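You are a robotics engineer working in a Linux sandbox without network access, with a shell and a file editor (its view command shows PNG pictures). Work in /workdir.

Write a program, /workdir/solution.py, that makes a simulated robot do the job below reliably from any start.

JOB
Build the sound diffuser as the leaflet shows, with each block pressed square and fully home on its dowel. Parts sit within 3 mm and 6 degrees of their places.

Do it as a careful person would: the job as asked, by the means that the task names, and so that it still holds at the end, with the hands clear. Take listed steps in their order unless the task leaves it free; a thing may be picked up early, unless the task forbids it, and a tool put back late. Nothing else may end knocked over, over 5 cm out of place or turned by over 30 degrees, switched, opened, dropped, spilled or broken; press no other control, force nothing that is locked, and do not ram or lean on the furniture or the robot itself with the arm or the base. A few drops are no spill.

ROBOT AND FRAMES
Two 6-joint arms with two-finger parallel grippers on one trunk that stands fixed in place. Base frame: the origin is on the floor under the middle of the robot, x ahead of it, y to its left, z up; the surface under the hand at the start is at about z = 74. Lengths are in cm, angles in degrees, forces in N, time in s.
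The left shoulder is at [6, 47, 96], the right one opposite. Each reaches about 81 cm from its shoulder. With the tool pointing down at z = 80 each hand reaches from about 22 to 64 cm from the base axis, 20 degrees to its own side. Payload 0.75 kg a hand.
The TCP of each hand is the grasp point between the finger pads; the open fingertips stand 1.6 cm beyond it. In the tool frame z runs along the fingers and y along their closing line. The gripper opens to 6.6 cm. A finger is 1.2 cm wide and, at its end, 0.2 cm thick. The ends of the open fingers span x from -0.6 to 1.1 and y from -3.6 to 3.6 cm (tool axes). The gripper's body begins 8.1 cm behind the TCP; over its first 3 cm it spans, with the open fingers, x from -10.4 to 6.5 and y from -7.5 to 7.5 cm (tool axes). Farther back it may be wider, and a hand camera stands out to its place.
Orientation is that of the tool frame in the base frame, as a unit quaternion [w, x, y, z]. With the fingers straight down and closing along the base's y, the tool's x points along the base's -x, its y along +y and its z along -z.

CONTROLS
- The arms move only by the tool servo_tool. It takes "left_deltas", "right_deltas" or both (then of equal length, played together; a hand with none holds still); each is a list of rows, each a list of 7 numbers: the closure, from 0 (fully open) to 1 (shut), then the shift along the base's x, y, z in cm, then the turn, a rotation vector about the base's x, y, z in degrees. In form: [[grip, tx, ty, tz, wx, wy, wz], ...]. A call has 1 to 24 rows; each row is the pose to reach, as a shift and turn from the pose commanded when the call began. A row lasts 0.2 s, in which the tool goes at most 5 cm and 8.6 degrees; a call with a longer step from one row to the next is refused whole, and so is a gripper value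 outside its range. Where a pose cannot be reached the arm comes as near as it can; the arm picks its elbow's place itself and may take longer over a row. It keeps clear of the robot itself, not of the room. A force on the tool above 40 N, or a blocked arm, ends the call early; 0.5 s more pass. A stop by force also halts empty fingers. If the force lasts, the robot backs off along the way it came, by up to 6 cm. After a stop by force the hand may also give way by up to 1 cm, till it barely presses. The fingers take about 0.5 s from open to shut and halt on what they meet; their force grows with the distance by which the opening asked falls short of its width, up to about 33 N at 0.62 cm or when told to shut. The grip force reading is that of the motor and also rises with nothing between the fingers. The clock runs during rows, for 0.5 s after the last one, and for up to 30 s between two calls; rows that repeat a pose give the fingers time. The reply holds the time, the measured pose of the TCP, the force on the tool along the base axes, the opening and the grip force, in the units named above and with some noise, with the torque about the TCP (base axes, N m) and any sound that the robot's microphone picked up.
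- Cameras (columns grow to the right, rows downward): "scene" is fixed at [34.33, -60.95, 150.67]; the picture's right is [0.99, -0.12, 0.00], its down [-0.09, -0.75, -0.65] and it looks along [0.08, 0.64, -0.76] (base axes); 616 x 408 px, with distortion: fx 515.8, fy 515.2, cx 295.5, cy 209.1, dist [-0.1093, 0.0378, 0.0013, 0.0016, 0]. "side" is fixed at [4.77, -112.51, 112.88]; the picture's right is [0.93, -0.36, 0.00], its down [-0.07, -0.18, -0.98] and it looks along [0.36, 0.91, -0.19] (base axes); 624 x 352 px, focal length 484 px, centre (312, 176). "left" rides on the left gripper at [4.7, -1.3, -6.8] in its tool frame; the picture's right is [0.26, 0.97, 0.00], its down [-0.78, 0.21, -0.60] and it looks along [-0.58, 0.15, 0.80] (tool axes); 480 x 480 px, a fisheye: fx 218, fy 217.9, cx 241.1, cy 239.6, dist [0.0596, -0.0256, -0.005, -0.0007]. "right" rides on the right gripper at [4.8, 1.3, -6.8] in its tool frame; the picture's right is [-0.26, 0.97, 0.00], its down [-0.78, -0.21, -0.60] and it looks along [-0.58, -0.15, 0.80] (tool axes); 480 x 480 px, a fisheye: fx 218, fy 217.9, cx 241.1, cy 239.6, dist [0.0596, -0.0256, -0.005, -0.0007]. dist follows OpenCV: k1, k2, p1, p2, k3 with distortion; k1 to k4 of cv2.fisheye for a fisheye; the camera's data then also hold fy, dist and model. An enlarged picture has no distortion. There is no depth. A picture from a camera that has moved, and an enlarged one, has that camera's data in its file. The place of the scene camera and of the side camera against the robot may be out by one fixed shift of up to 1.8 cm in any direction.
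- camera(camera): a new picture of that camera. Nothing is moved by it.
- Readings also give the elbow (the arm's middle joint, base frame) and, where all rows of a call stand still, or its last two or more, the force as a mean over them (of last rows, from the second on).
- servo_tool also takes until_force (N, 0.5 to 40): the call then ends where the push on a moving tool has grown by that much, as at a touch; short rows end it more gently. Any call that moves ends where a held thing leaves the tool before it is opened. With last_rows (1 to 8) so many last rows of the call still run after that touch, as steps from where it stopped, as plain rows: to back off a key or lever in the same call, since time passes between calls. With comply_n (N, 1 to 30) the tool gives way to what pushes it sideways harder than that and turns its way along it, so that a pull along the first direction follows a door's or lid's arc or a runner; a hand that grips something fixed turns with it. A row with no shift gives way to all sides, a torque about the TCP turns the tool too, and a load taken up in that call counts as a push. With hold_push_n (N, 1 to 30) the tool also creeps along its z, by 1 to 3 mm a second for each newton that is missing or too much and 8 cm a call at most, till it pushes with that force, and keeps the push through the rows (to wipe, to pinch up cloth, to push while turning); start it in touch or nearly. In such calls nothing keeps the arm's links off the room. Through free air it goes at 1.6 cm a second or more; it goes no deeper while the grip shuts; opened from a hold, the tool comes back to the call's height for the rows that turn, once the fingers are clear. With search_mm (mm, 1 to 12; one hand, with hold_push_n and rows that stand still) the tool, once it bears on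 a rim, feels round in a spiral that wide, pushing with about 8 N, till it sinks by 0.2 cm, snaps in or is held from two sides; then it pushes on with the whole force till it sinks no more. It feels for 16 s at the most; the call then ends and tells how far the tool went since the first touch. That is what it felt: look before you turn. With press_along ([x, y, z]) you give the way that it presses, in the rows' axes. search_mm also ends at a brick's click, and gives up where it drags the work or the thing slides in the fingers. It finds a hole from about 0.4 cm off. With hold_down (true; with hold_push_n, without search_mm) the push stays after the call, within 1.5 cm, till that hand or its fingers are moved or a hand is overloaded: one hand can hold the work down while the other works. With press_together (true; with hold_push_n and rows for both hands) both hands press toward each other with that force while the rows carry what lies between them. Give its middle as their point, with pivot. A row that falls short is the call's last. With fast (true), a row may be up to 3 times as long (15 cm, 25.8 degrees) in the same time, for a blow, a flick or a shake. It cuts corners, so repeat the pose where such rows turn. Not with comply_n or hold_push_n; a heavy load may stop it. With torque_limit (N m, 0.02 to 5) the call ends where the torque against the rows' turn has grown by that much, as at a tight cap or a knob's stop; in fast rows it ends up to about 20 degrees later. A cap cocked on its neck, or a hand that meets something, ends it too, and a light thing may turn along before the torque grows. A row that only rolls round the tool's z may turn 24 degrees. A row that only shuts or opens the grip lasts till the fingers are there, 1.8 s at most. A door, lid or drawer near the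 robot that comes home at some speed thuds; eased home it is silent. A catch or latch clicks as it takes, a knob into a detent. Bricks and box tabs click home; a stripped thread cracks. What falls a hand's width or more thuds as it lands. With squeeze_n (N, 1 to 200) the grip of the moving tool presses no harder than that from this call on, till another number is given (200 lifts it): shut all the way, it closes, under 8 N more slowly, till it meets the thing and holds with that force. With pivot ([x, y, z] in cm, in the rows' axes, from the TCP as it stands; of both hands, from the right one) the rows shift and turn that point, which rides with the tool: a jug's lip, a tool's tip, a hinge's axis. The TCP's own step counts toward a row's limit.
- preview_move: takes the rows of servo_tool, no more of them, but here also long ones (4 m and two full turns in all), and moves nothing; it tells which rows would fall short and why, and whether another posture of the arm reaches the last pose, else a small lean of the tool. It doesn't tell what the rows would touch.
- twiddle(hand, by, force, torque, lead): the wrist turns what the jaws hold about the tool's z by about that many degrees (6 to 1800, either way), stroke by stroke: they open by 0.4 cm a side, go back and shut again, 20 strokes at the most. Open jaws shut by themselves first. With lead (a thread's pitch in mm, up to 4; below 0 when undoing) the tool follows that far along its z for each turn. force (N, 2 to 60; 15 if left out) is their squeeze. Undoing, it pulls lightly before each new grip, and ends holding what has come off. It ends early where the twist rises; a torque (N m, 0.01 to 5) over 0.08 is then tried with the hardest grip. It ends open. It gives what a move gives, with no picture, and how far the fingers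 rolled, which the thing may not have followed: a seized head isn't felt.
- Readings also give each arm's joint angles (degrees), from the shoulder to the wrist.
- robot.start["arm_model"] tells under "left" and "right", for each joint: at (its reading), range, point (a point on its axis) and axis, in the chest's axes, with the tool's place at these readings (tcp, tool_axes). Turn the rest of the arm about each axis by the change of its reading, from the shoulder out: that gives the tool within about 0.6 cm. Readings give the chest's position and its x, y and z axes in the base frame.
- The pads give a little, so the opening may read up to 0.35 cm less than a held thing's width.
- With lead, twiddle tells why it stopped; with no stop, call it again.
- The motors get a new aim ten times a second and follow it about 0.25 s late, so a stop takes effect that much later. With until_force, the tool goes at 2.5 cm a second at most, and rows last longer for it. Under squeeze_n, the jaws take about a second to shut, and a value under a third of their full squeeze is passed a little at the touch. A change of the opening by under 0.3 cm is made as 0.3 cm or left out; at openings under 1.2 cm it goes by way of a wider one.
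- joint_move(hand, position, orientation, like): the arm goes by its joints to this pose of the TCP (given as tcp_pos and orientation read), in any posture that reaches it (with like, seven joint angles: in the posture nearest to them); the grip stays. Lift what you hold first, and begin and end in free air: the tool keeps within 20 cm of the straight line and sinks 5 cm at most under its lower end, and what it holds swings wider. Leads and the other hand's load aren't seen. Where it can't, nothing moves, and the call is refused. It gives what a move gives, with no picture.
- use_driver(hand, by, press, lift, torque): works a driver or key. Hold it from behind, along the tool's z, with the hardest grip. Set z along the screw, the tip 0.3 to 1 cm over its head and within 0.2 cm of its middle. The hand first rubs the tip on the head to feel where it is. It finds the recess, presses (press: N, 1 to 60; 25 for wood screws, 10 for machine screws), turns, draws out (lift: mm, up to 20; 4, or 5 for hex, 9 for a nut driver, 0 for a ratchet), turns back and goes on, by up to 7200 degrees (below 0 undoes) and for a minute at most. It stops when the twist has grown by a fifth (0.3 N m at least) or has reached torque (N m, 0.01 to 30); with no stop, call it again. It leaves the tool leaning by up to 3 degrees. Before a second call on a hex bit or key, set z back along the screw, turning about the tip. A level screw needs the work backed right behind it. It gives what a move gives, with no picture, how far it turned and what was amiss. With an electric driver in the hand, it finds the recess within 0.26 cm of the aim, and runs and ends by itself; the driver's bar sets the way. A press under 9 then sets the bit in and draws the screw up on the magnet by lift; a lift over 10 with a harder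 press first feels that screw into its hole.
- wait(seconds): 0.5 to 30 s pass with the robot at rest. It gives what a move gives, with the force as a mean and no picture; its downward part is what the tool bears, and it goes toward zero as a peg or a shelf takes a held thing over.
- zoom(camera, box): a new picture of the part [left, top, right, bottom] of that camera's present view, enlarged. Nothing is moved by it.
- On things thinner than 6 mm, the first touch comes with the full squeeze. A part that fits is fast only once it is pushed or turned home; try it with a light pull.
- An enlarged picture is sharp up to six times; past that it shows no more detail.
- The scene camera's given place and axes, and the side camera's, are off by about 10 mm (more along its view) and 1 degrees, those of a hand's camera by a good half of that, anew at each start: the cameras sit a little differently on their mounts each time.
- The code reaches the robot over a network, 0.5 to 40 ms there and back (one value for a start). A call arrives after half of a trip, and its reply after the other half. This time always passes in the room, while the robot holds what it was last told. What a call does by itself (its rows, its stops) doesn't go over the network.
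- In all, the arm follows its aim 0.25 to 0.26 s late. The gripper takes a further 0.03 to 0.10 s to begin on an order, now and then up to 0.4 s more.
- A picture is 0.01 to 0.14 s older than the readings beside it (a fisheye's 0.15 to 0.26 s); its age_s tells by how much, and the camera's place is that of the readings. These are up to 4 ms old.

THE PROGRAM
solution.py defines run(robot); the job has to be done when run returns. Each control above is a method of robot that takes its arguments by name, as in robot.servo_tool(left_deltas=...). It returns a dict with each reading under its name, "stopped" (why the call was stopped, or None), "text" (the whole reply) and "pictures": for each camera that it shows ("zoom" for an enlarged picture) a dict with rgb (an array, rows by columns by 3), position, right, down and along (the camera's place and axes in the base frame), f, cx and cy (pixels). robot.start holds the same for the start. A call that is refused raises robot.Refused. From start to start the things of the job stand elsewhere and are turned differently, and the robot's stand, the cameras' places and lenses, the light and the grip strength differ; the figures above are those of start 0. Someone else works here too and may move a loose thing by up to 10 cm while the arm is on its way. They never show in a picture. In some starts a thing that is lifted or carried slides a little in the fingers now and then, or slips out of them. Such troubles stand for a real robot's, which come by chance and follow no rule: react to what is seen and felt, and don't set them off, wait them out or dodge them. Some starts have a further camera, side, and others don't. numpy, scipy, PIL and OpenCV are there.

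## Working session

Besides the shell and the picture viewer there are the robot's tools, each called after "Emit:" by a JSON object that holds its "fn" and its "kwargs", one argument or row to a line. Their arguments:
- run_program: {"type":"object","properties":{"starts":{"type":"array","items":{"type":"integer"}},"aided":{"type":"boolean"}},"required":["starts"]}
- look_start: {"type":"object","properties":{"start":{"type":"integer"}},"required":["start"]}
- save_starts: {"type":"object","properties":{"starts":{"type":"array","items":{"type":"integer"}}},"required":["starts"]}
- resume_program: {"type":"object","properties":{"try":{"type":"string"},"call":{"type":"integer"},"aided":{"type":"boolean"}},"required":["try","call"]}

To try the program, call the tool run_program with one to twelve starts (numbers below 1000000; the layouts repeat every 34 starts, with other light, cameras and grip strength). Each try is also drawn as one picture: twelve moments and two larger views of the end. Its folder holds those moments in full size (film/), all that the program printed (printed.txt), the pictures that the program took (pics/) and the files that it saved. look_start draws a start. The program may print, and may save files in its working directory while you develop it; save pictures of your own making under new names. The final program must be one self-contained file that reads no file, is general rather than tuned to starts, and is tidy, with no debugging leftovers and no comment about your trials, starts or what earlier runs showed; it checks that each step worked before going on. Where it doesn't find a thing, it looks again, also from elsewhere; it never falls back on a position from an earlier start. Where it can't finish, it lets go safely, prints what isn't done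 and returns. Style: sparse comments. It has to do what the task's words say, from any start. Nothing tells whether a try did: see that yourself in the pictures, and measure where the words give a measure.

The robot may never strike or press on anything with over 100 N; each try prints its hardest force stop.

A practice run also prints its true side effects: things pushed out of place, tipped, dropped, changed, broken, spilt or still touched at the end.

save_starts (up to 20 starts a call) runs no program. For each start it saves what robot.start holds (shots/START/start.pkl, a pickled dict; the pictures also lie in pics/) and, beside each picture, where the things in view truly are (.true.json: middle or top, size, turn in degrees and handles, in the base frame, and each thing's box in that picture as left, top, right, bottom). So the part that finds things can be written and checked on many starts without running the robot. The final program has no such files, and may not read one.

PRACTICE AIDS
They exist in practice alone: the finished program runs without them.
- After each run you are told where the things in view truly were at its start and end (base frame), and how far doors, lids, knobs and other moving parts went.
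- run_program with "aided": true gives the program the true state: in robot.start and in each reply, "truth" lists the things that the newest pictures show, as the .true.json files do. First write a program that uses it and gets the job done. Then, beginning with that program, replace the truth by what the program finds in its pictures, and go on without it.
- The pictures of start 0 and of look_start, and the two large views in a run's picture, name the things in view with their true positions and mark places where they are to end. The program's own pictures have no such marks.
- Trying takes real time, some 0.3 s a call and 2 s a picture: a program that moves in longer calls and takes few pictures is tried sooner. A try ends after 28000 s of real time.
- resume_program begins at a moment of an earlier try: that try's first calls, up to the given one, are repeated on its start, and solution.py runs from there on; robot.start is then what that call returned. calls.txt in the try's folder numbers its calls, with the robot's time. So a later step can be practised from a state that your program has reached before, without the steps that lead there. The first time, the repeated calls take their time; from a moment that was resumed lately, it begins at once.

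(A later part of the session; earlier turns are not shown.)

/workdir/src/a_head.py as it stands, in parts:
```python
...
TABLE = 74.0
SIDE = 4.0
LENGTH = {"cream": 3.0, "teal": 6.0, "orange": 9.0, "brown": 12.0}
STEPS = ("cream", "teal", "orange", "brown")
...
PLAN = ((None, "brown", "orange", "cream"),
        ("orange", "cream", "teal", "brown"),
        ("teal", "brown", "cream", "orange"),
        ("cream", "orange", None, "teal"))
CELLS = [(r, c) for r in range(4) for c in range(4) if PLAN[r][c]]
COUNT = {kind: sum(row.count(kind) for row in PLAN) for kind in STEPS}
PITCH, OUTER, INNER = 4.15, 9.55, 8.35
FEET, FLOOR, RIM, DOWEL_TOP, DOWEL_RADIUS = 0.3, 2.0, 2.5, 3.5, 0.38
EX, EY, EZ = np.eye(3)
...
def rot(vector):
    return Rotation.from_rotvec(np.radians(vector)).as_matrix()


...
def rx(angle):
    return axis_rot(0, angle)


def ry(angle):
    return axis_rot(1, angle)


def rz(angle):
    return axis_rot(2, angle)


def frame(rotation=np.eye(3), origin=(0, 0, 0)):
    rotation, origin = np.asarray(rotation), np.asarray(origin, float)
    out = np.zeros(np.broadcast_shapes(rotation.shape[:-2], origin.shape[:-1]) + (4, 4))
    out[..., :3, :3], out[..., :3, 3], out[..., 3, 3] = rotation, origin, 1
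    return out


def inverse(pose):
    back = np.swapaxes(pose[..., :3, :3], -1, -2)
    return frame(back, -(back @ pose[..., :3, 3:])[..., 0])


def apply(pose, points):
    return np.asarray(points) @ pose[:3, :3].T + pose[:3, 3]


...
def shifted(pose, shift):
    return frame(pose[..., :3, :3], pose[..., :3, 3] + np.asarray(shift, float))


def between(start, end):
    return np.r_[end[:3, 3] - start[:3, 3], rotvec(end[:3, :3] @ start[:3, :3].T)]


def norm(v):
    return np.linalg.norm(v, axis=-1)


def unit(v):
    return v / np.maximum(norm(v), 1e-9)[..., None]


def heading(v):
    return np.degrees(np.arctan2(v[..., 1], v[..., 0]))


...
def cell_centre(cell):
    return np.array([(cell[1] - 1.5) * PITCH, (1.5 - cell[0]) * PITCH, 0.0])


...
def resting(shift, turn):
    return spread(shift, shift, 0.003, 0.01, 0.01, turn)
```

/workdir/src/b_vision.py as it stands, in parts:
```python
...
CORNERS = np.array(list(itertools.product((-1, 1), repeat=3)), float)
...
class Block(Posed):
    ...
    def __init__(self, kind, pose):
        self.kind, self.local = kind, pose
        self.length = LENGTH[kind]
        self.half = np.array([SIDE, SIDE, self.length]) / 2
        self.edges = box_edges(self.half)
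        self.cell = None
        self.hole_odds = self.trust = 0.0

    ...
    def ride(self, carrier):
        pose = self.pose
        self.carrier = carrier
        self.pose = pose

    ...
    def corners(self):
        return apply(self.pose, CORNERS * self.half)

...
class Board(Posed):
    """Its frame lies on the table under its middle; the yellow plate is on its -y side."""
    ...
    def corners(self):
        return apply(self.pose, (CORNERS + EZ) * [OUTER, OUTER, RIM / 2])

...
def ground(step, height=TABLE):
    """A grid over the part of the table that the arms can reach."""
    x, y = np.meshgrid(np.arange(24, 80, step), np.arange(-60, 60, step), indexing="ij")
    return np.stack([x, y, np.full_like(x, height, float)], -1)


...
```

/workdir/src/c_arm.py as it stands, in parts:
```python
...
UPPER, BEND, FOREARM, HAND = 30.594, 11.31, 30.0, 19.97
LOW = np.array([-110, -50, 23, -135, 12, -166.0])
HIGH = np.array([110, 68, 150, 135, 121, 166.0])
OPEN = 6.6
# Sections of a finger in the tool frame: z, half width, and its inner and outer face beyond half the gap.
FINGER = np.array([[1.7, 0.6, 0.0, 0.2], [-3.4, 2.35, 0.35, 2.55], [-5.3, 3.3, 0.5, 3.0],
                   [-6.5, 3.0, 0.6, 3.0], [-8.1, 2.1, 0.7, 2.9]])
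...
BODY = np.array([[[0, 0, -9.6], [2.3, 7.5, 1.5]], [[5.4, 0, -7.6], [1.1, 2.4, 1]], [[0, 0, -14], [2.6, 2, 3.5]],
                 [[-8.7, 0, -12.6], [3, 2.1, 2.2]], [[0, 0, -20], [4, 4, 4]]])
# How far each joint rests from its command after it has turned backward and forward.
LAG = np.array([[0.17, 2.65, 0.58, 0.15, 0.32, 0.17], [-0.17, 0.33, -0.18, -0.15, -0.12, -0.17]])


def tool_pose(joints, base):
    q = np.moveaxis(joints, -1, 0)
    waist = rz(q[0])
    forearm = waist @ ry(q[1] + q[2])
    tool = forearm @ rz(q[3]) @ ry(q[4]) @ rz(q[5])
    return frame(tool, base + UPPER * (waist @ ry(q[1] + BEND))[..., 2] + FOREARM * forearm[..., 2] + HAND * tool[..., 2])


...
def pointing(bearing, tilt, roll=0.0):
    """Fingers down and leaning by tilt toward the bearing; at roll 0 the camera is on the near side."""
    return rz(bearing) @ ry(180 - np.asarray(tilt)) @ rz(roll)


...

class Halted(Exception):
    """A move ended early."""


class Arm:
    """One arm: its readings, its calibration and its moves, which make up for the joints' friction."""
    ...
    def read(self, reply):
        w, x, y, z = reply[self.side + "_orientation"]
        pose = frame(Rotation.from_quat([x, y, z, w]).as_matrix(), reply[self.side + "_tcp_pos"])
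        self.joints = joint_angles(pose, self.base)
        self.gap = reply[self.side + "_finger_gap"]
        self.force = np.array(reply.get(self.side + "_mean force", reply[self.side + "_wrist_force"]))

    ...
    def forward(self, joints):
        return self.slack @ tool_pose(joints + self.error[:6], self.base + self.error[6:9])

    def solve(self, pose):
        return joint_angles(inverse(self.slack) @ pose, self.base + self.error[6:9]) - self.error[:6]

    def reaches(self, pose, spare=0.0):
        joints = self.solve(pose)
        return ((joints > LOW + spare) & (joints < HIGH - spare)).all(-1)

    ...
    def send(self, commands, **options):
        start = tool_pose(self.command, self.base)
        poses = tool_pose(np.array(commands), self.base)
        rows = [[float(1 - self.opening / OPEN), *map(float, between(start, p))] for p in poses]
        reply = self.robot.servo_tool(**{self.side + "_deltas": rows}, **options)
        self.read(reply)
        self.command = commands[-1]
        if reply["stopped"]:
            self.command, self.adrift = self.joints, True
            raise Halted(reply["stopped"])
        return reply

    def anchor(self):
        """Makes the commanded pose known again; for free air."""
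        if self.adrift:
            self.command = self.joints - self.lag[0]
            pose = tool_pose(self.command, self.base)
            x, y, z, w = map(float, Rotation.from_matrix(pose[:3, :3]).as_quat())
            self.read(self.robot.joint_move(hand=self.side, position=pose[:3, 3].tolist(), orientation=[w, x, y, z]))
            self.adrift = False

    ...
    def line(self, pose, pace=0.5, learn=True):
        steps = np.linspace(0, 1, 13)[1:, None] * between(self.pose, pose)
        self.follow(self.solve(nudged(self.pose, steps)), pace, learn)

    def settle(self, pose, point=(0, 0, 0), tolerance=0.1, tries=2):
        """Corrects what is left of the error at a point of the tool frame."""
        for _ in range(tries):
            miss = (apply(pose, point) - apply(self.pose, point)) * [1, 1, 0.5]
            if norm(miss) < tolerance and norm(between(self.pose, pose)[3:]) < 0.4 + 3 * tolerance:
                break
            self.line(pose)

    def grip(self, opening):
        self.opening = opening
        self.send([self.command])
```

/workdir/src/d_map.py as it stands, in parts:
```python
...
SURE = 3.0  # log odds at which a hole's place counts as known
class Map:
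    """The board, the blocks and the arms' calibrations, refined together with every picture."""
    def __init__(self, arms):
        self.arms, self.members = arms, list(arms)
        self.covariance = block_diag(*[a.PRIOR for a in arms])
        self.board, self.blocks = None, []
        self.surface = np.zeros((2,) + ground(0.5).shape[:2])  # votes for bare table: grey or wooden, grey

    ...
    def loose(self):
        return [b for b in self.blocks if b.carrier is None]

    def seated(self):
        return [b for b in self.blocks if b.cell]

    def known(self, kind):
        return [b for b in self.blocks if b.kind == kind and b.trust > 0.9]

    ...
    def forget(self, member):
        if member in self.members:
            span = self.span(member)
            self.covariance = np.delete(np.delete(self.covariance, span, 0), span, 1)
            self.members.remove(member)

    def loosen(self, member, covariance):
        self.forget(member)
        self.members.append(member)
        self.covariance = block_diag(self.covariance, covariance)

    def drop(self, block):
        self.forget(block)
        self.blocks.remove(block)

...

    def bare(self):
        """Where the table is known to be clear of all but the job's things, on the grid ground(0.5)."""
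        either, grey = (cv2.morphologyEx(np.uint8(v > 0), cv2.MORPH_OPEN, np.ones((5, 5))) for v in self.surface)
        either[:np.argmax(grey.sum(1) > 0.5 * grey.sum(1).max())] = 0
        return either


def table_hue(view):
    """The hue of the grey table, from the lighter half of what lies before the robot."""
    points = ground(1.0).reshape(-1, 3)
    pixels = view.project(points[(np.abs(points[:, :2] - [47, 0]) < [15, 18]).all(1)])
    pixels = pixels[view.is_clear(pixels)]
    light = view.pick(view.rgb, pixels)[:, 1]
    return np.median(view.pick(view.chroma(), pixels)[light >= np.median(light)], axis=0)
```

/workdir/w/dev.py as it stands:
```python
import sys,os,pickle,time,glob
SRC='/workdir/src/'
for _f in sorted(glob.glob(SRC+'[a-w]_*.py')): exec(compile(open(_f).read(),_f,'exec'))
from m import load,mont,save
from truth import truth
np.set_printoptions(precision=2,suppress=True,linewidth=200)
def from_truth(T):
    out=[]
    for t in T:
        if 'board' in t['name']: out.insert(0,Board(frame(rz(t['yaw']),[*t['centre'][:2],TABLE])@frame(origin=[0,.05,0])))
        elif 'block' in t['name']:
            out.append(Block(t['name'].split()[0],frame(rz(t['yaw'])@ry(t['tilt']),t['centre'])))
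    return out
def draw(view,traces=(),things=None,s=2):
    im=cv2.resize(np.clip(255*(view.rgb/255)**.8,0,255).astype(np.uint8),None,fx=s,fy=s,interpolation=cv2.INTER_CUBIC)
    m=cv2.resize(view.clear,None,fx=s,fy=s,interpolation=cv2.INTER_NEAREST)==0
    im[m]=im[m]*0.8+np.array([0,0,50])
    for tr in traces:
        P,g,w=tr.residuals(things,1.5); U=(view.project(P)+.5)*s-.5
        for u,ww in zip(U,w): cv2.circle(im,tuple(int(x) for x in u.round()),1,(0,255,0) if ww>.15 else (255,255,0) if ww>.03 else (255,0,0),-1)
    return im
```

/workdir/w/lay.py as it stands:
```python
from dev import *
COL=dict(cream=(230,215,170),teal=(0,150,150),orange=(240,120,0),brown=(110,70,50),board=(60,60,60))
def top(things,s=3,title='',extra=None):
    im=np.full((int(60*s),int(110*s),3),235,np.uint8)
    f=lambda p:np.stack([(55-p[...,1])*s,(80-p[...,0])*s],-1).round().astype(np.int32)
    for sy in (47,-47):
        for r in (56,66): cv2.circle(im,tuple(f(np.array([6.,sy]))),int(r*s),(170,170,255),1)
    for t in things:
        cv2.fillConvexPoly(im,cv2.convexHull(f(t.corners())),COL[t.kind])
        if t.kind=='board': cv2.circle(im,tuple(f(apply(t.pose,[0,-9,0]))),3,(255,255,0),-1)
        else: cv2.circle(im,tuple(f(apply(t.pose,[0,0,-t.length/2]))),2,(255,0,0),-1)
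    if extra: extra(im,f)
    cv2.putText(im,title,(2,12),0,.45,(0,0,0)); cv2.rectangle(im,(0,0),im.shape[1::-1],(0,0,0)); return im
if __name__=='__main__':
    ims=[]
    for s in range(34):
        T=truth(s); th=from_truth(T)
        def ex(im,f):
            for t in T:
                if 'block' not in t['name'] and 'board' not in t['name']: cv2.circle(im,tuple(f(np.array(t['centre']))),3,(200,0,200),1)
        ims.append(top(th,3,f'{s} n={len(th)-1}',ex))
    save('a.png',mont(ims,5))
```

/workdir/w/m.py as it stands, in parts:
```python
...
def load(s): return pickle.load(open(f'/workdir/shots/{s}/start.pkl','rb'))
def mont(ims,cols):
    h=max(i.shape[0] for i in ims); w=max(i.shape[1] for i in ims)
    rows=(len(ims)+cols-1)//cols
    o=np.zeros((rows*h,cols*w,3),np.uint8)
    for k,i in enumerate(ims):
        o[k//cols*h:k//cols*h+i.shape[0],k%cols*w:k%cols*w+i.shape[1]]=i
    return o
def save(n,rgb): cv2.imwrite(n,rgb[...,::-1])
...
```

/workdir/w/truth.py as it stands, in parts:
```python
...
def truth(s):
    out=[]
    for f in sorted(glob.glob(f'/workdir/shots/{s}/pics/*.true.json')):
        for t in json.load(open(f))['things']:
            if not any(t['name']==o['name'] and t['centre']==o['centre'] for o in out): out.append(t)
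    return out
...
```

View /workdir/w/a.png

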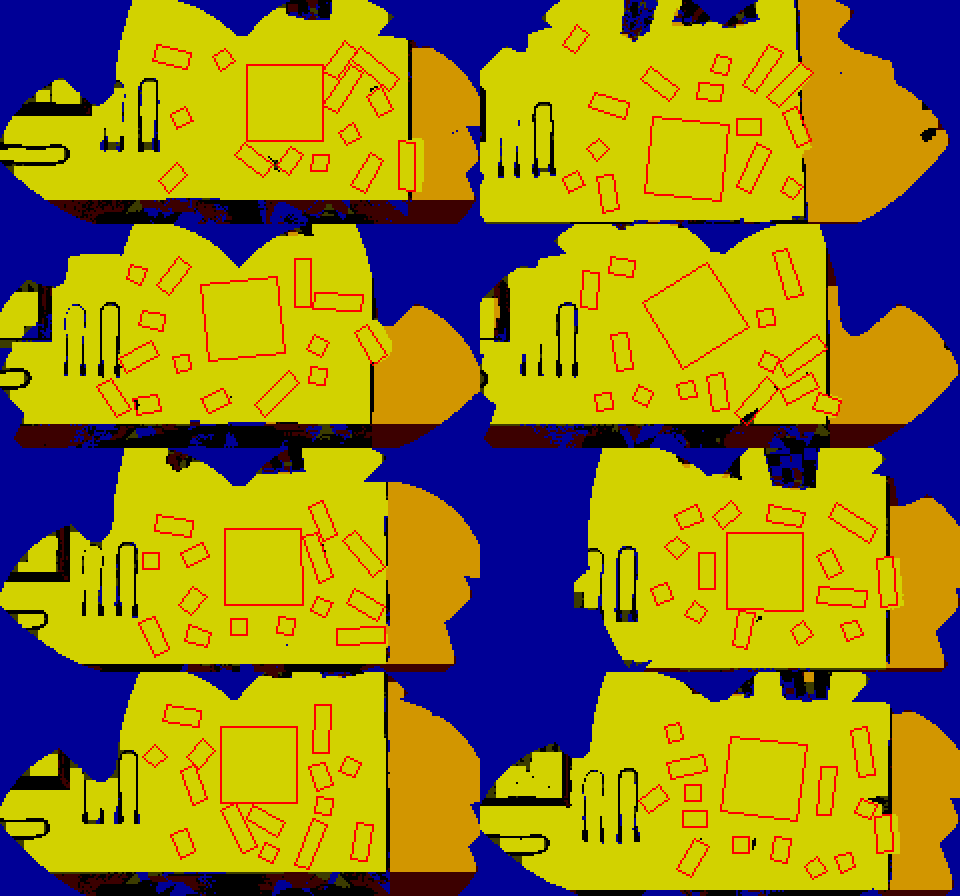

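```bash
cd /workdir/src; cat > e_plan.py <<'E'


# ---------------------------------------------------------------- planning

PINCH = 5.0  # the opening for going round a block
PAD = 0.9  # from the TCP to the middle of the pads
STEEPEST = np.cos(np.radians(61))
SPINS = frame(rz(90.0 * np.arange(4)))
# From a shoulder to a cell, within which a block can be lifted over its neighbours and lowered with ease.
COMFORT = {"cream": 60.0, "teal": 59.5, "orange": 58.0, "brown": 56.0}


class Terrain:
    """The height of all that a hand or its load may meet."""
    STEP = 0.25
    GRID = ground(STEP, 0.0)

    def __init__(self, things, backdrop):
        self.layers = {0: np.float32(np.maximum(TABLE, TABLE + 2.0 * (self.GRID[..., 0] - backdrop)))}
        boxes = [box for thing in things for box in thing.boxes()]
        for board in [t for t in things if t.kind == "board"]:
            half = np.array([DOWEL_RADIUS, DOWEL_RADIUS, DOWEL_TOP / 2])
            boxes += [(board.pose @ frame(origin=d + half[2] * EZ), half) for d in board.dowels]
        for pose, half in boxes:
            rows, columns = self.index(apply(pose, CORNERS * half))
            patch = np.s_[rows.min():rows.max() + 1, columns.min():columns.max() + 1]
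            start, run = apply(inverse(pose), self.GRID[patch]), np.where(np.abs(pose[2, :3]) < 1e-9, 1e-9, pose[2, :3])
            a, b = (-half - start) / run, (half - start) / run
            enter, leave = np.minimum(a, b).max(-1), np.maximum(a, b).min(-1)
            self.layers[0][patch] = np.maximum(self.layers[0][patch], leave * (enter < leave))

    @classmethod
    def index(cls, points):
        return tuple(np.clip((points[..., k] - cls.GRID[0, 0, k]) / cls.STEP + 0.5, 0, cls.GRID.shape[k] - 1).astype(int)
                     for k in (0, 1))

    @classmethod
    def footprint(cls, corners, margin=0.0):
        mask = np.zeros(cls.GRID.shape[:2], np.uint8)
        cv2.fillConvexPoly(mask, cv2.convexHull(np.int32(np.column_stack(cls.index(corners)[::-1]))), 1)
        return cls.grown(mask, margin)

    @classmethod
    def grown(cls, layer, radius):
        return cv2.dilate(layer, cv2.getStructuringElement(cv2.MORPH_ELLIPSE, (2 * round(radius / cls.STEP) + 1,) * 2))

    def clearance(self, poses, points, *radii):
        """For each radius: how far the points of each pose stay above all that lies within it."""
        out = np.zeros((len(radii), len(poses)))
        for first in range(0, len(poses), 4000):
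            world = carried(poses[first:first + 4000], points)
            index = self.index(world)
            for k, radius in enumerate(radii):
                if radius not in self.layers:
                    self.layers[radius] = self.grown(self.layers[0], radius)
                out[k, first:first + 4000] = (world[..., 2] - self.layers[radius][index]).min(-1)
        return out


def carried(poses, points):
    """The points as each of the poses places them."""
    rows = np.float32(poses[:, :3]).reshape(-1, 4) @ np.float32(np.c_[points, np.ones(len(points))]).T
    return rows.reshape(len(poses), 3, -1).transpose(0, 2, 1)


def lattice(half, counts):
    return np.array(list(itertools.product(*[np.linspace(-h, h, n) for h, n in zip(half, counts)])))


def finger_points(opening):
    out = []
    for z in (1.7, 0.8, -0.2, -1.5, -3.4, -5.3):
        half, inner, outer = (np.interp(-z, -FINGER[:, 0], column) for column in FINGER.T[1:])
        out += [[x, side * (opening / 2 + y), z] for side in (-1, 1) for x in (-half, half) for y in (inner, outer)]
    return np.array(out)


BODY_POINTS = np.vstack([middle + lattice(half, (2, 2 + 2 * (half[1] > 5), 2)) for middle, half in BODY])


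def hand_points(arm):
    points = [BODY_POINTS, finger_points(arm.gap)]
    if arm.load:
        points.append(apply(arm.load.local, lattice(arm.load.half, (3, 3, 5))))
    return np.vstack(points)


def hold_cost(arm, tools, terrain, opening=PINCH, rise=4.0, caution=0.0):
    """How awkward it is to have the hand at each pose and to leave it upward; infinite if that can't be."""
    cost = np.full(len(tools), np.inf)
    use = np.flatnonzero(norm(tools[:, :3, 3] - HAND * tools[:, :3, 2] - arm.base) < UPPER + FOREARM + 1)
    joints = np.stack([arm.solve(shifted(tools[use], h * EZ)) for h in (0, rise)])
    spare = np.minimum(joints - LOW, HIGH - joints).min(0)
    keep = spare.min(-1) > 0.5 + 8 * caution
    use, spare = use[keep], spare[keep]
    tight, easy = terrain.clearance(tools[use], finger_points(opening + 4 * caution), 0.25, 0.75)
    close, far = terrain.clearance(tools[use], BODY_POINTS, 1.0, 2.5)
    tilt = np.degrees(np.arccos(np.clip(-tools[use, 2, 2], -1, 1)))
    value = (0.6 * (np.clip(1 - spare / 14, 0, 1) ** 2).sum(-1) + 0.25 * (tilt / 45) ** 3
             + 0.3 * np.clip(0.8 - easy, 0, 1) + 0.3 * np.clip(1 - far / 2, 0, 1))
    cost[use] = np.where((tight > 0.25 + caution) & (close > 0.6 + 2 * caution), value, np.inf)
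    return cost


def grasp_frames(lean, spot, twist=np.eye(3)):
    """The tool in a block's frame: fingers leaning from its axis by lean, the pads at spot."""
    turn = ry(180 - lean) @ twist
    return frame(turn, spot - PAD * turn[..., 2])


def grasp_classes(kind):
    """Rows of lean and of the pads' place along the block."""
    reach = LENGTH[kind] / 2 - 1.2
    shares = (0.0, 0.5, 1.0) if reach > 1 else (1.0,)
    return np.unique([(lean, share * reach * end + 0.0) for lean in range(-180, 180, 15) for share in shares
                      for end in (-1, 1) if end * np.cos(np.radians(lean)) > -0.01], axis=0)


def strain(kind, tools, poses):
    """The cost of the block's weight twisting it in the fingers."""
    lever = norm((tools[..., :3, 3] + PAD * tools[..., :3, 2] - poses[..., :3, 3])[..., :2])
    return 0.5 * (lever * LENGTH[kind] / 42) ** 2


def seat_pose(board, kind, cell):
    return board.pose @ frame(origin=cell_centre(cell) + (FLOOR + LENGTH[kind] / 2) * EZ)


def skyline(world, cell):
    """How far above its seat a block has to be to pass over what stands round the cell."""
    near = [b.length for b in world.seated() if np.abs(np.subtract(b.cell, cell)).max() == 1]
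    return max(near + [DOWEL_TOP - FLOOR])


class Plan:
    """The cheapest chains of regrasps that bring a block of one kind to one of the cells or, with none, out of the way."""

    def __init__(self, world, kind, cells, reserved=None, without=()):
        self.world, self.kind, self.cells = world, kind, cells
        self.things = [t for t in world.things() if t not in without]
        self.terrain = Terrain(self.things, world.backdrop)
        self.classes = grasp_classes(kind)
        self.grasps = grasp_frames(self.classes[:, 0], self.classes[:, 1:] * EZ)
        self.places, self.place_cost = self.free_places(reserved)
        tables = {arm: self.costs(arm, self.places, self.grasps, 0.1).min(1) for arm in world.arms}
        seats = {arm: self.seat_costs(arm, self.grasps).min((0, 1), initial=np.inf) for arm in world.arms}
        self.onward = np.full(len(self.places), np.inf) if cells else self.parking_costs(tables)
        for _ in range(5):
            rest = (self.place_cost + self.onward)[:, None]
            self.held = {arm: np.minimum(seats[arm], (tables[arm] + rest).min(0, initial=np.inf)) for arm in tables}
            if cells:
                self.onward = 1 + np.min([(tables[arm] + self.held[arm]).min(1) for arm in tables], axis=0)

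    def free_places(self, reserved):
        half = np.array([SIDE, SIDE, LENGTH[self.kind]]) / 2
        spots = ground(3.0).reshape(-1, 3) + np.r_[self.world.dice.uniform(-1.5, 1.5, 2), 0]
        spots = spots[np.min([norm(spots[:, :2] - arm.base[:2]) for arm in self.world.arms], axis=0) < 61]
        yaws = np.arange(0, 360, 30) + self.world.dice.uniform(0, 30)
        turns = np.concatenate([rz(yaws[:3]), rz(yaws) @ ry(90)])
        blocked = self.world.cluttered() | (0 if reserved is None else reserved)
        spots = spots[blocked[Terrain.index(spots)] == 0]
        places = frame(turns, spots[:, None] + (np.abs(turns[:, 2]) @ half)[:, None] * EZ).reshape(-1, 4, 4)
        points = lattice(half, (3, 3, 2 + int(half[2])))
        places = places[~Terrain.grown(blocked, 1.25)[Terrain.index(carried(places, points))].any(1)]
        crowded = self.terrain.clearance(places, points, 1.25, 2.5, 4.0) < -0.5
        cost = 0.15 * crowded[1] + 0.1 * crowded[2] + 0.004 * norm(places[:, :3, 3] - self.world.board.pose[:3, 3])
        return places[~crowded[0]], cost[~crowded[0]]

    def parking_costs(self, tables):
        """Prefers low blocks that the arm nearest to the board's goal takes up again with ease."""
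        arm = min(tables, key=lambda a: norm(a.base[:2] - self.world.goal[:2]))
        useful = np.abs(self.classes[:, 0]) < 50
        height = self.places[:, 2, 3] - TABLE
        return 0.5 * np.minimum(tables[arm][:, useful].min(1), 2) + 0.2 * height

    def costs(self, arm, poses, grasps, caution=0.0, rise=4.0):
        """For each pose of the block, quarter turn about its axis and grasp."""
        options = (SPINS[:, None] @ grasps).reshape(-1, 4, 4)
        rising = np.einsum("pj,gjk->pgk", poses[:, 2, :3], options[:, :3, 1:3])
        near = norm(poses[:, :2, 3] - arm.base[:2]) < 75
        pose, option = np.nonzero((rising[..., 1] < -STEEPEST) & (np.abs(rising[..., 0]) < 0.6) & near[:, None])
        tools, cost = poses[pose] @ options[option], np.full(rising.shape[:2], np.inf)
        cost[pose, option] = hold_cost(arm, tools, self.terrain, PINCH, rise, caution) + strain(self.kind, tools, poses[pose])
        return cost.reshape(len(poses), 4, len(grasps))

    def seat_costs(self, arm, grasps):
        """For each cell, quarter turn and grasp; the camera sees best from a little below the fingers' line."""
        lean = np.degrees(np.arctan2(grasps[:, 0, 2], -grasps[:, 2, 2]) * np.sign(grasps[:, 1, 1]))
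        depth = LENGTH[self.kind] / 2 - (grasps[:, 2, 3] + PAD * grasps[:, 2, 2])
        extra = np.where(np.abs(lean - 12) < 38, 0.3 * ((lean - 12) / 18) ** 2 + 0.25 * np.maximum(depth - 1.5, 0), np.inf)
        seats = [self.costs(arm, seat_pose(self.world.board, self.kind, c)[None], grasps, 0, skyline(self.world, c) + 1.5)[0]
                 for c in self.cells]
        return np.reshape(seats, (len(seats), 4, len(grasps))) + extra

    def destination(self, arm):
        """For the block in the hand: the cost, the pose to bring it to and the cell, if that is its seat."""
        grasp = inverse(arm.load.local)[None]
        options = [(np.inf, None, None)]
        if len(self.places):
            rest = self.place_cost + np.minimum(self.onward, 20)
            cost = self.costs(arm, self.places, grasp)[..., 0] + rest[:, None]
            place, spin = np.unravel_index(cost.argmin(), cost.shape)
            options.append((cost.min(), self.places[place] @ SPINS[spin], None))
        if self.cells and arm.load.hole_odds >= SURE:
            cost = self.seat_costs(arm, grasp)[..., 0]
            cell, spin = np.unravel_index(cost.argmin(), cost.shape)
            options.append((cost.min(), seat_pose(self.world.board, self.kind, self.cells[cell]) @ SPINS[spin], self.cells[cell]))
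        return min(options, key=lambda o: o[0])

    def pickup(self, block, arms=None):
        """The best way to take up a block: its cost, the arm, the tool in the block's frame and the opening."""
        terrain = Terrain(self.things + [block], self.world.backdrop)
        best = (np.inf, None, None, None)
        for crooked in (False, True):
            angles = (0, -14, 14, -27, 27) if crooked else (0,)
            variants = np.array(list(itertools.product(range(len(self.classes)), (0, 0.5, 1.0), angles, angles)))
            classes, back, tip, twist = variants[:, 0].astype(int), *variants.T[1:]
            lean, along = self.classes[classes].T
            spot = np.clip(along[:, None] * EZ - back[:, None] * ry(180 - lean)[..., 2], 0.9 - block.half, block.half - 0.9)
            askew = np.hypot(tip, twist)
            extra = 0.15 * back + np.where(askew > 32, np.inf, (askew > 0) * 0.5 + (askew / 20) ** 2)
            grasps = (SPINS[:, None] @ grasp_frames(lean, spot, rx(tip) @ rz(twist))).reshape(-1, 4, 4)
            tools, opening = block.pose @ grasps, OPEN if crooked else PINCH
            for arm in arms or self.world.arms:
                cost = np.tile(self.held[arm][classes] + extra, 4) + strain(self.kind, tools, block.pose)
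                use = np.flatnonzero((cost < best[0]) & (tools[:, 2, 2] < -STEEPEST) & (np.abs(tools[:, 2, 1]) < 0.6))
                cost = cost[use] + hold_cost(arm, tools[use], terrain, opening)
                cost += 0.0006 * np.abs(arm.solve(tools[use]) - arm.joints).max(-1, initial=0)
                cost += [sum(1.5 * (norm(t[:3] - f[:3]).sum() < 3) for f in block.failures) for t in tools[use]]
                if cost.min(initial=np.inf) < best[0]:
                    best = (cost.min(), arm, grasps[use[cost.argmin()]], opening)
            if best[0] < 3:
                break
        return best


def board_slide(world, cells):
    """The shift that brings the cells within easy reach, or None if there is no need for one."""
    board, blocks = world.board, world.loose()
    shifts = np.array([(x, y, 0) for x in np.arange(-27, 10, 1.0) for y in np.arange(-25, 26, 1.0)])
    still = norm(shifts).argmin()
    middles = apply(board.pose, [cell_centre(c) for c in cells]) + shifts[:, None]
    excess = np.array([norm(middles[..., :2] - arm.base[:2]) for arm in world.arms]) - [COMFORT[PLAN[r][c]] for r, c in cells]
    cost = 1.5 * np.maximum(excess.min(0), 0).max(1)
    outline = carried(shifted(board.pose, shifts), lattice([OUTER + 1.2, OUTER + 1.2, 0], (16, 16, 1)))
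    cost += 0.4 * np.maximum(world.cluttered()[Terrain.index(outline)].sum(1) - 4, 0) + 20 * (outline[..., 0].min(1) < 24.5)
    if cost[still] < 2.5:
        return None
    for k, arm in enumerate(world.arms):
        for kind in STEPS:
            own = sum(b.kind == kind and norm(b.pose[:2, 3] - world.arms[1 - k].base[:2]) > 64 for b in blocks)
            served = (excess[k] < 2) @ np.array([PLAN[r][c] == kind for r, c in cells], float)
            cost += 0.4 * np.maximum(own - served, 0)
    ways = unit(board.dowels[norm(board.dowels) > 5] @ board.pose[:3, :3].T)
    cost += 0.06 * norm(shifts) * (1 + 3 * np.arccos(np.clip(unit(shifts) @ ways.T, -1, 1)).min(1))
    order = np.argsort(cost)[:80]
    cost = cost[order] + [0.8 * len(in_the_way(world, shifts[k])) for k in order]
    return shifts[order[cost.argmin()]] if order[cost.argmin()] != still else None


def swept(board, shift, margin):
    return Terrain.footprint(np.vstack([board.corners(), board.corners() + shift]), margin)


def in_the_way(world, shift):
    area = swept(world.board, shift, 1.0)
    return [b for b in world.loose() if area[Terrain.index(apply(b.pose, lattice(b.half, (3, 3, 5))))].any()]


def board_handle(world, shift):
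    """The arm, tool pose and opening for pulling the board along by a dowel that leads the way, or None."""
    terrain, best = Terrain(world.things(), world.backdrop), (np.inf, None)
    turns = (rz(np.arange(0, 360, 15.0))[:, None] @ ry(180 - np.array([-15, 0, 15, 30.0]))).reshape(-1, 3, 3)
    for cell in set(CELLS) - {b.cell for b in world.seated()}:
        offset = board_offset = world.board.pose[:3, :3] @ cell_centre(cell)
        tools = frame(turns, world.board.pose[:3, 3] + board_offset + (DOWEL_TOP - 0.4) * EZ - (PAD + 0.2) * turns[..., 2])
        astray = 0.5 * norm(np.cross(offset, unit(shift))) - 0.3 * offset @ unit(shift)
        for arm in world.arms:
            cost = astray + hold_cost(arm, tools, terrain, 2.6)
            cost[~(arm.reaches(shifted(tools, shift), 3) & arm.reaches(shifted(tools, shift + 4 * EZ), 3))] = np.inf
            if cost.min() < best[0]:
                best = (cost.min(), (arm, tools[cost.argmin()]))
    return best[1]


def route(arm, goal, terrain):
    """A path of postures to the goal, raised at the shoulder as far as the terrain asks."""
    share = np.linspace(0, 1, 41)[:, None]
    direct, points = arm.joints + share * (goal - arm.joints), hand_points(arm)
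    ends = terrain.clearance(arm.forward(direct[[0, -1]]), points, 1.5)[0]
    wanted, best = min(1.5, ends.min() - 0.2), (-np.inf, None)
    for lift in (0, 2, 4, 6, 9, 12, 16, 20, 25):
        for ramp in (3, 8, 40):
            path = direct - lift * np.minimum(ramp * np.minimum(share, 1 - share), 1) * np.eye(6)[1]
            dense = path[:-1] + np.linspace(0, 1, 4)[1:, None, None] * np.diff(path, axis=0)
            clear = terrain.clearance(arm.forward(dense.reshape(-1, 6)), points, 1.5).min()
            if clear >= wanted:
                return path[1:]
            best = max(best, (clear, path[1:]), key=lambda b: b[0])
    return best[1]
E
python - <<'E'
s=open('e_plan.py').read()
s=s.replace("offset = board_offset = world","offset = world").replace("+ board_offset +","+ offset +").replace("The arm, tool pose and opening for","The arm and tool pose for")
open('e_plan.py','w').write(s)
s=open('b_vision.py').read()
s=s.replace("        self.cell = None\n","        self.cell, self.failures = None, []\n")
open('b_vision.py','w').write(s)
s=open('d_map.py').read()
s=s.replace('''        self.surface = np''','''        self.backdrop, self.dice = 66.0, np.random.default_rng(1)
        self.surface = np''')
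i=s.index("    def bare(self)"); j=s.index("def table_hue")
s=s[:i]+'''    def cluttered(self):
        """Where the table is not known to be clear of all but the job's things, on the terrain's grid."""
        either, grey = (cv2.morphologyEx(np.uint8(v > 0), cv2.MORPH_OPEN, np.ones((5, 5))) for v in self.surface)
        either[:np.argmax(grey.sum(1) > 0.5 * grey.sum(1).max()) + 1] = 0
        return np.uint8(either == 0).repeat(2, 0).repeat(2, 1)


'''+s[j:]
open('d_map.py','w').write(s)

s=open('c_arm.py').read()
s=s.replace('''def tool_pose(''','''STIFFNESS = np.array([3.5, 3.5, 5.0, 1.5, 1.5, 1.5])  # N m per degree


def tool_pose(''',1).replace("-0.12, -0.17]])\n\n\nSTIFF","-0.12, -0.17]])\nSTIFF")
s=s.replace('''            raise Halted(reply["stopped"])
''','''            raise Halted(reply["stopped"])
        if self.load and not self.holds():
            raise Halted("the block has left the fingers")
''')
s=s.replace('''    def anchor(self):''','''    def holds(self):
        return SIDE - 0.5 < self.gap < SIDE + 0.5

    def anchor(self):''')
s=s.replace('''    def grip(self, opening):
        self.opening = opening
        self.send([self.command])''','''    def press(self, pose, force):
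        """Pushes the pads straight down from the pose with about that force."""
        posture = self.solve(pose)
        slopes = (self.forward(posture + 0.01 * np.eye(6)) - pose)[:, 2] @ [0, 0, PAD, 1] / 0.01
        give = -force * slopes * np.degrees(0.01) / STIFFNESS
        share = np.clip(0.5 + (give + posture - self.joints) / 0.2, 0, 1)
        command = posture + give - (self.lag[0] + share * (self.lag[1] - self.lag[0]))
        self.send(list(np.linspace(self.command, command, 5)[1:]) + [command])

    def grip(self, opening):
        if opening != self.opening:
            self.opening = opening
            self.send([self.command])''')
s=s.replace("OPEN = 6.6\n","OPEN, PINCH = 6.6, 5.0  # openings: in full, and for going round a block\nPAD = 0.9  # from the TCP to the middle of the pads\n")
s=s.replace('''class Halted(Exception):
    """A move ended early."""''','''class Halted(Exception):
    """A step did not go as planned."""''')
open('c_arm.py','w').write(s)
s=open('e_plan.py').read()
s=s.replace('''PINCH = 5.0  # the opening for going round a block
PAD = 0.9  # from the TCP to the middle of the pads
''','')
open('e_plan.py','w').write(s)
E
cat > f_job.py <<'E'


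# ---------------------------------------------------------------- the job

# Places to look from: x, y toward the arm's side, z, outward tilt and roll.
VANTAGE = ((46, 10, 100, 15, 140), (57, 22, 98, 35, 150), (45, 32, 98, 10, 80), (40, 16, 102, 0, 40),
           (36, 28, 96, -15, -10), (52, 20, 95, 38, -80), (44, 4, 96, 22, -145))


class Job:
    def __init__(self, robot):
        self.robot = robot
        self.arms = [Arm(robot, "right"), Arm(robot, "left")]
        self.world = Map(self.arms)
        self.active, self.searches, self.errand = None, 0, None

    def pending(self):
        return [c for c in CELLS if c not in [b.cell for b in self.world.seated()]]

    def terrain(self):
        return Terrain(self.world.things(), self.world.backdrop)

    def build(self):
        for arm in self.arms:
            arm.anchor()
        self.park(self.arms[1])
        self.survey()
        for _ in range(150):
            try:
                if not self.pending() and self.inspect():
                    break
                if self.pending() and not self.advance():
                    break
            except (Halted, self.robot.Refused) as trouble:
                self.recover(trouble)

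    def advance(self):
        """Takes the next step; False if there is none to take."""
        world, pending = self.world, self.pending()
        if self.active.load:
            return self.deliver(self.active)
        kind = min((PLAN[r][c] for r, c in pending), key=STEPS.index)
        cells = [(r, c) for r, c in pending if PLAN[r][c] == kind]
        blocks = [b for b in world.known(kind) if not b.cell]
        if world.board is None or world.board.trust < 0 or len(blocks) < len(cells):
            return self.search()
        shift = board_slide(world, pending)
        if shift is not None and self.make_room(shift):
            return True
        plan = Plan(world, kind, cells)
        cost, block = min(((plan.pickup(b)[0], b) for b in blocks), key=lambda o: o[0])
        if cost < 9:
            return self.fetch(plan, block, (cells, None))
        return self.unblock(kind, cells, blocks, cost) or cost < np.inf and self.fetch(plan, block, (cells, None)) or self.search()

    # Moving about

    def use(self, arm):
        if self.active not in (None, arm):
            self.park(self.active)
        self.active = arm

    def park(self, arm):
        self.travel(arm, frame(pointing(10 * arm.sign, 0), [27, -42 * arm.sign, 104]))

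    def headroom(self, arm, pose, terrain, least):
        """The pose raised till the hand and its load are clear of all round them, as far as the arm goes."""
        need = max(least, 1.5 - terrain.clearance(pose[None], hand_points(arm), 1.75)[0, 0])
        options = shifted(pose, np.linspace(need, 0, 12)[:, None] * EZ)
        return options[np.argmax(arm.reaches(options))]

    def rise(self, arm, least=0.0):
        pose = self.headroom(arm, arm.pose, self.terrain(), least)
        if pose[2, 3] > arm.pose[2, 3] + 0.3:
            arm.line(pose, 0.5)

    def travel(self, arm, pose):
        self.rise(arm)
        arm.anchor()
        arm.follow(route(arm, np.clip(arm.solve(pose), LOW, HIGH), self.terrain()), 0.8 if arm.load else 1.0)

    def hover(self, arm, pose, least):
        self.travel(arm, self.headroom(arm, pose, self.terrain(), least))
        return self.world.look(arm)

    # Looking

    def survey(self):
        for arm in self.arms:
            for vantage in VANTAGE:
                self.view_from(arm, *vantage)
        things = [t for t in self.world.things() if t.trust > 0.9]
        self.world.backdrop = max([60.0] + [t.corners()[:, 0].max() + 1.5 for t in things])

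    def view_from(self, arm, x, y, z, tilt, roll):
        self.use(arm)
        arm.grip(OPEN)
        point = np.array([x, -y * arm.sign, z])
        self.hover(arm, frame(pointing(heading(point - arm.base), tilt, roll * arm.sign), point), 0)

    def complete(self):
        world = self.world
        return world.board is not None and world.board.trust > 0.9 and all(len(world.known(k)) >= COUNT[k] for k in STEPS)

    def search(self):
        """Looks round from new places till all is found; False when that has been tried often enough."""
        self.searches += 1
        for arm in sorted(self.arms, key=lambda a: a is not self.active):
            for vantage in VANTAGE:
                self.view_from(arm, *(vantage + self.world.dice.uniform(-1, 1, 5) * [4, 6, 2, 5, 12]))
                if self.complete():
                    return self.searches < 12
        return self.searches < 6

    def inspect(self):
        return True

    # Making room

    def make_room(self, shift):
        """Moves a block out of the board's way or, with the way clear, slides the board."""
        world = self.world
        world.goal = world.board.pose[:3, 3] + shift
        reserved = swept(world.board, shift, 1.5) | swept(Board(shifted(world.board.pose, shift)), 0, 3.0) | self.handover()
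        if self.put_aside(in_the_way(world, shift), reserved):
            return True
        handle = board_handle(world, shift)
        if handle:
            self.slide(*handle, shift)
        return bool(handle)

    def handover(self):
        """The part of the table that both arms reach."""
        return np.uint8(np.max([norm(Terrain.GRID[..., :2] - arm.base[:2]) for arm in self.arms], axis=0) < 64)

    def put_aside(self, blocks, reserved):
        plans = {kind: Plan(self.world, kind, [], reserved) for kind in {b.kind for b in blocks}}
        cost, block = min([(plans[b.kind].pickup(b)[0], b) for b in blocks] + [(np.inf, None)], key=lambda o: o[0])
        return cost < np.inf and self.fetch(plans[block.kind], block, ([], reserved))

    def unblock(self, kind, cells, blocks, present):
        """Puts aside a block that keeps the wanted ones from being taken or handed over."""
        world, zone = self.world, self.handover()
        world.goal = world.board.pose[:3, 3]
        others = [b for b in world.loose() if b not in blocks]
        crowding = [b for b in others if min(norm(b.pose[:3, 3] - t.pose[:3, 3]) for t in blocks) < 15]
        for group in [[b] for b in crowding] + [[b for b in others if zone[Terrain.index(b.corners())].any()], crowding]:
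            plan = Plan(world, kind, cells, without=group)
            cost, block = min(((plan.pickup(b)[0], b) for b in blocks), key=lambda o: o[0])
            reserved = zone | swept(world.board, 0, 3.0) | Terrain.footprint(block.corners(), 8.0)
            if cost < present - 2 and self.put_aside(group, reserved):
                return True
        return False

    def slide(self, arm, tool, shift):
        board = self.world.board
        self.use(arm)
        arm.grip(2.6)
        grasp, before = inverse(board.pose) @ tool, board.pose
        self.hover(arm, tool, 6.0)
        if norm(between(before, board.pose)[:3]) > 1.5:
            raise Halted("the board is somewhere else")
        arm.line(shifted(board.pose @ grasp, 2.0 * EZ), 0.4)
        self.world.look(arm)
        self.descend(arm, board.pose @ grasp)
        arm.grip(0)
        if abs(arm.gap - 2 * DOWEL_RADIUS) > 0.25:
            raise Halted("the dowel is not between the fingers")
        start, before = arm.pose, board.pose
        try:
            arm.line(shifted(start, shift), 0.3, False)
        finally:
            board.pose, board.trust = shifted(before, (arm.pose - start)[:3, 3] * [1, 1, 0]), -0.5
        arm.grip(2.6)
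        self.rise(arm, 5.0)
        self.view_board(arm)

    def view_board(self, arm):
        for roll, offset in ((140, (-3, 2)), (60, (-7, 5))):
            x, y, _ = self.world.board.pose[:3, 3]
            self.view_from(arm, x + offset[0], -y * arm.sign + offset[1], 97, 15, roll)

    # Handling blocks

    def descend(self, arm, pose):
        arm.line(pose, 0.3)
        if arm.pose[2, 3] > pose[2, 3] + 0.45:
            raise Halted("the hand met something on its way down")

    def fetch(self, plan, block, errand):
        world = self.world
        _, arm, grasp, opening = plan.pickup(block)
        self.use(arm)
        arm.grip(opening)
        before, tool = block.pose, block.pose @ grasp
        view = self.hover(arm, tool, 5.5)
        moved = between(before, block.pose)
        if block not in world.blocks or norm(moved[:3]) > 0.5 or norm(moved[3:]) > 5:
            return True
        block.failures.append(tool)
        if view.support[block][1] < 0.6:
            raise Halted("the block does not show where it should")
        arm.line(shifted(block.pose @ grasp, 2.5 * EZ), 0.4)
        view = world.look(arm)
        if block not in world.blocks or view.support[block][0] > 15 and view.support[block][1] < 0.45:
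            raise Halted("the block is gone")
        if block.pose[:3, 2] @ before[:3, 2] < 0:
            block.failures.pop()
            return True
        self.descend(arm, block.pose @ grasp)
        arm.grip(0)
        if not arm.holds():
            world.loosen(block, resting(1, 10))
            raise Halted("the block is not between the fingers")
        world.forget(block)
        block.ride(arm)
        block.local, block.failures = squared(block.local), []
        arm.load, self.errand = block, errand
        self.rise(arm, 3.0)
        world.look(arm)
        return True

    def deliver(self, arm):
        block = arm.load
        cost, pose, cell = Plan(self.world, block.kind, *self.errand).destination(arm)
        if cost == np.inf:
            cost, pose, cell = Plan(self.world, block.kind, self.errand[0] or [CELLS[0]]).destination(arm)
        if cost == np.inf:
            return False
        if cell:
            self.seat(arm, inverse(self.world.board.pose) @ pose, cell)
        else:
            self.place(arm, pose)
        return True

    def still_held(self, arm, grasp):
        change = between(grasp, arm.load.local)
        return norm(change[:3]) < 0.4 and norm(change[3:]) < 4

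    def place(self, arm, pose):
        block, grasp = arm.load, arm.load.local
        self.hover(arm, pose @ inverse(grasp), 2.5)
        if not self.still_held(arm, grasp) or self.terrain().clearance(pose[None], lattice(block.half, (3, 3, 5)), 0.5) < -0.5:
            return
        self.descend(arm, shifted(pose, -0.1 * EZ) @ inverse(block.local))
        self.release(arm, None)
        block.pose = frame(pose[:3, :3], [*block.pose[:2, 3], pose[2, 3]])
        block.trust = 1.5
        self.world.loosen(block, resting(0.25, 2))
        self.rise(arm, 5.0)
        self.world.look(arm)

    def release(self, arm, carrier):
        block, arm.load = arm.load, None
        block.ride(carrier)
        arm.grip(PINCH)

    def seat(self, arm, home, cell):
        """Lowers the block past its neighbours onto its dowel and presses it home; home is in the board's frame."""
        world, block, board = self.world, arm.load, self.world.board
        grasp, before = block.local, board.pose

        def goal(height, offset=(0, 0)):
            return board.pose @ shifted(home, [*offset, height]) @ inverse(block.local)

        def error():
            return between(home, inverse(board.pose) @ block.pose)

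        self.hover(arm, goal(0), skyline(world, cell) + 2.0)
        if not self.still_held(arm, grasp) or norm(between(before, board.pose)[:3]) > 1:
            return
        for level, offset in self.levels(cell):
            for attempt in range(6):
                arm.line(goal(level + 0.6, offset), 0.3)
                if attempt or level == skyline(world, cell) or not offset.any():
                    world.look(arm)
                aim = offset + (attempt > 1) * 0.15 * rz(110.0 * attempt)[:2, 0]
                arm.settle(goal(level + 0.3, aim), apply(block.local, -block.half * EZ), 0.08)
                arm.line(goal(level - 0.85, aim), 0.2, False)
                if error()[2] < level - 0.4:
                    break
                world.look(arm)
            else:
                raise Halted("the block does not go down")
        arm.line(goal(0.1), 0.2, False)
        for force in (16, 22, 28, 32):
            arm.press(goal(0), force)
            arm.press(goal(0), 3)
            world.look(arm)
            if error()[2] < 0.15:
                break
        else:
            raise Halted("the block does not go home")
        yaw = error()[5]
        self.release(arm, board)
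        block.local, block.cell, block.trust = frame(rz(yaw) @ home[:3, :3], home[:3, 3]), cell, 2.5
        self.rise(arm, 4.0)
        world.look(arm)

    def levels(self, cell):
        """The heights at which a block passes its neighbours' tops and the dowel's, each with a shift away from them."""
        away = {}
        for other in self.world.seated():
            step = (cell_centre(cell) - cell_centre(other.cell))[:2] / PITCH
            if norm(step) < 1.5:
                away[other.length] = away.get(other.length, 0) + step / norm(step) ** 4
        return [(h, 0.16 * np.clip(2 * away[h], -1, 1)) for h in sorted(away, reverse=True)] + [(DOWEL_TOP - FLOOR, np.zeros(2))]

    def recover(self, trouble):
        arm = self.active
        try:
            if arm.load and not arm.holds():
                self.world.drop(arm.load)
                arm.load = None
            if not arm.load and arm.opening == 0:
                arm.grip(min(OPEN, max(arm.gap + 1.2, 2.6)))
            self.rise(arm, 3.0)
            self.world.look(arm)
        except (Halted, self.robot.Refused):
            pass

    def finish(self):
        self.park(self.active)


def squared(local):
    """The pose in the tool frame that a block takes once the pads lie flat on two of its sides."""
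    sides = np.vstack([local[:3, :2].T, -local[:3, :2].T])
    side = sides[sides[:, 1].argmax()]
    turn = rot(unit(np.cross(side, EY)) * np.degrees(np.arccos(min(side[1], 1))))
    middle = turn @ (local[:3, 3] - PAD * EZ) + PAD * EZ
    return frame(turn @ local[:3, :3], middle * [1, 0, 1])


def run(robot):
    job = Job(robot)
    job.build()
    job.finish()
    if job.pending():
        print("Not done: no block is seated in", ", ".join(f"row {r + 1} column {c + 1}" for r, c in job.pending()))
E
cd ../w; cat > mock.py <<'E'
from dev import *
from lay import top
class R:
    class Refused(Exception): pass
def run_layout(s,verbose=False):
    r=R(); r.start=load(s); T=from_truth(truth(s)); TT=truth(s); log=[]; stats=dict(t=0,minc=9)
    J=Job(r); W=J.world
    plug=[t for t in TT if t['name']=='green plug'][0]['centre']
    g=ground(.5); bare=(g[...,0]>plug[0]-13)&(g[...,1]<plug[1]-1.5)&(np.abs(g[...,1]-(plug[1]-62.5))>.6)&(g[...,1]>plug[1]-78)&(g[...,0]<70)
    def survey():
        W.board,W.blocks=T[0],T[1:]
        for t in T: t.trust=2.5; t.hole_odds=5
        W.surface[:]=bare; J.active=J.arms[0]; W.backdrop=max([60.0]+[t.corners()[:,0].max()+1.5 for t in T])
    J.survey=survey
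    class V:
        @property
        def support(s): return {t:(50,1.) for t in W.things()}
    def look(a):
        if W.board: W.board.trust=2.5
        return V()
    W.look=look
    for a in J.arms:
        def follow(path,pace=1,learn=True,a=a):
            if ((path<LOW-.5)|(path>HIGH+.5)).any(): log.append('LIMIT %s'%np.flatnonzero(((path<LOW-.5)|(path>HIGH+.5)).any(0)))
            if len(path)>20 and W.board:
                c=J.terrain().clearance(a.forward(path),hand_points(a),.5).min()
                if c<.7: log.append('CLOSE %.1f'%c)
            P=a.forward(np.vstack([a.joints,path])); tr=Rotation.from_matrix(P[1:,:3,:3]@P[:-1,:3,:3].transpose(0,2,1)).magnitude()
            stats['t']+=1.3+.23*np.maximum(norm(np.diff(P[:,:3,3],axis=0))/3.6,np.degrees(tr)/6.5).sum()/pace
            a.joints=np.clip(path[-1],LOW,HIGH)
        def grip(o,a=a): a.gap=o if o else .76 if a.opening<3 else 3.9; a.opening=o; stats['t']+=1.4
        def press(p,f,a=a): a.joints=a.solve(p); stats['t']+=1.5
        a.follow=follow; a.grip=grip; a.anchor=lambda:0; a.press=press
    f0,p0,s0,d0,u0=J.fetch,J.place,J.seat,J.slide,J.unblock
    tilt=lambda t:'%.0f'%np.degrees(np.arccos(-t[2,2]))
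    frames=[top(T,2.5,str(s))]
    def fetch(plan,b,er):
        c,a,g,o=plan.pickup(b); log.append('|%s%s%s(%d,%d)c%.1f t%s%s'%('' if er[0] else 'park ',a.side[0].upper(),b.kind[:2],*b.pose[:2,3],c,tilt(b.pose@g),' X' if o>6 else '')); return f0(plan,b,er)
    def place(a,p): log.append('>%s(%d,%d)t%s'%('up' if p[2,2]>.9 else 'ly',*p[:2,3],tilt(p@inverse(a.load.local)))); p0(a,p)
    def seat(a,h,c): log.append('>S%d%d t%s'%(*c,tilt(h@inverse(a.load.local)))); s0(a,h,c)
    def slide(a,t,sh): log.append('|SLIDE %s %s'%(a.side[0],sh[:2])); d0(a,t,sh); frames.append(top(W.things(),2.5,''))
    def unblock(*k): log.append('|UNBLOCK'); return u0(*k)
    def search(): log.append('|SEARCH'); J.searches+=1; return J.searches<2
    def recover(t): log.append('TROUBLE %s'%t); raise t
    J.fetch,J.place,J.seat,J.slide,J.unblock,J.search,J.recover=fetch,place,seat,slide,unblock,search,recover
    t0=time.time(); J.build(); txt=' '.join(log)
    print(s,'left',len(J.pending()),'moves',txt.count('>'),'park',txt.count('park'),'crooked',txt.count(' X'),'unblock',txt.count('UNB'),'limit',txt.count('LIMIT'),'close',txt.count('CLOSE'),'sim %.0f cpu %.0f'%(stats['t'],time.time()-t0),[l for l in log if 'SLIDE' in l],flush=True)
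    if verbose or J.pending(): print('  ',txt)
    frames.append(top(W.things(),2.5,'end')); return frames
if __name__=='__main__':
    v='-v' in sys.argv
    for s in [int(x) for x in sys.argv[1:] if x!='-v']: save(f'm{s}.png',mont(run_layout(s,v)[:3],3))
E
python mock.py -v 0
```

```text
0 left 0 moves 29 park 3 crooked 4 unblock 0 limit 0 close 0 sim 949 cpu 17 ['|SLIDE r [-13.   6.]']
   |park Ror(32,3)c1.4 t0 >ly(31,-20)t0 |park Rcr(35,-10)c1.8 t0 >up(50,-36)t0 |park Lbr(36,12)c2.6 t30 >ly(57,16)t30 |SLIDE r [-13.   6.] |Rcr(48,-17)c0.3 t15 >S22 t15 |Lcr(38,23)c0.4 t15 >S11 t15 |Rcr(50,-36)c0.5 t15 >S03 t15 |Rcr(29,-10)c0.5 t15 >S30 t15 |Rte(50,-25)c1.9 t45 >S12 t45 |Lte(31,22)c2.4 t30 >up(31,22)t60 |Lte(31,22)c0.3 t15 >S20 t15 |Lte(60,23)c3.0 t15 >ly(35,21)t15 |Lte(35,21)c2.0 t45 >S33 t45 |Ror(31,-20)c2.0 t45 >up(34,-12)t45 |Ror(34,-12)c0.4 t15 >S02 t15 |Lor(47,24)c2.4 t30 >up(35,21)t60 |Lor(35,21)c0.3 t15 >S10 t15 |Ror(41,-17)c2.8 t0 X >ly(35,-14)t0 |Ror(35,-14)c2.0 t45 >up(35,-12)t45 |Ror(35,-12)c0.4 t15 >S23 t15 |Ror(62,2)c3.7 t47 X >up(36,-11)t45 |Ror(36,-11)c0.4 t15 >S31 t15 |Lbr(57,16)c2.2 t30 >up(51,9)t60 |Lbr(51,9)c0.4 t15 >S01 t15 |Rbr(59,-24)c2.7 t15 X >ly(37,-15)t15 |Rbr(37,-15)c2.0 t45 >up(35,-12)t45 |Rbr(35,-12)c0.3 t15 >S13 t15 |Rbr(58,-15)c2.9 t30 X >ly(35,-16)t30 |Rbr(35,-16)c2.1 t45 >up(37,-13)t45 |Rbr(37,-13)c0.4 t15 >S21 t15
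```

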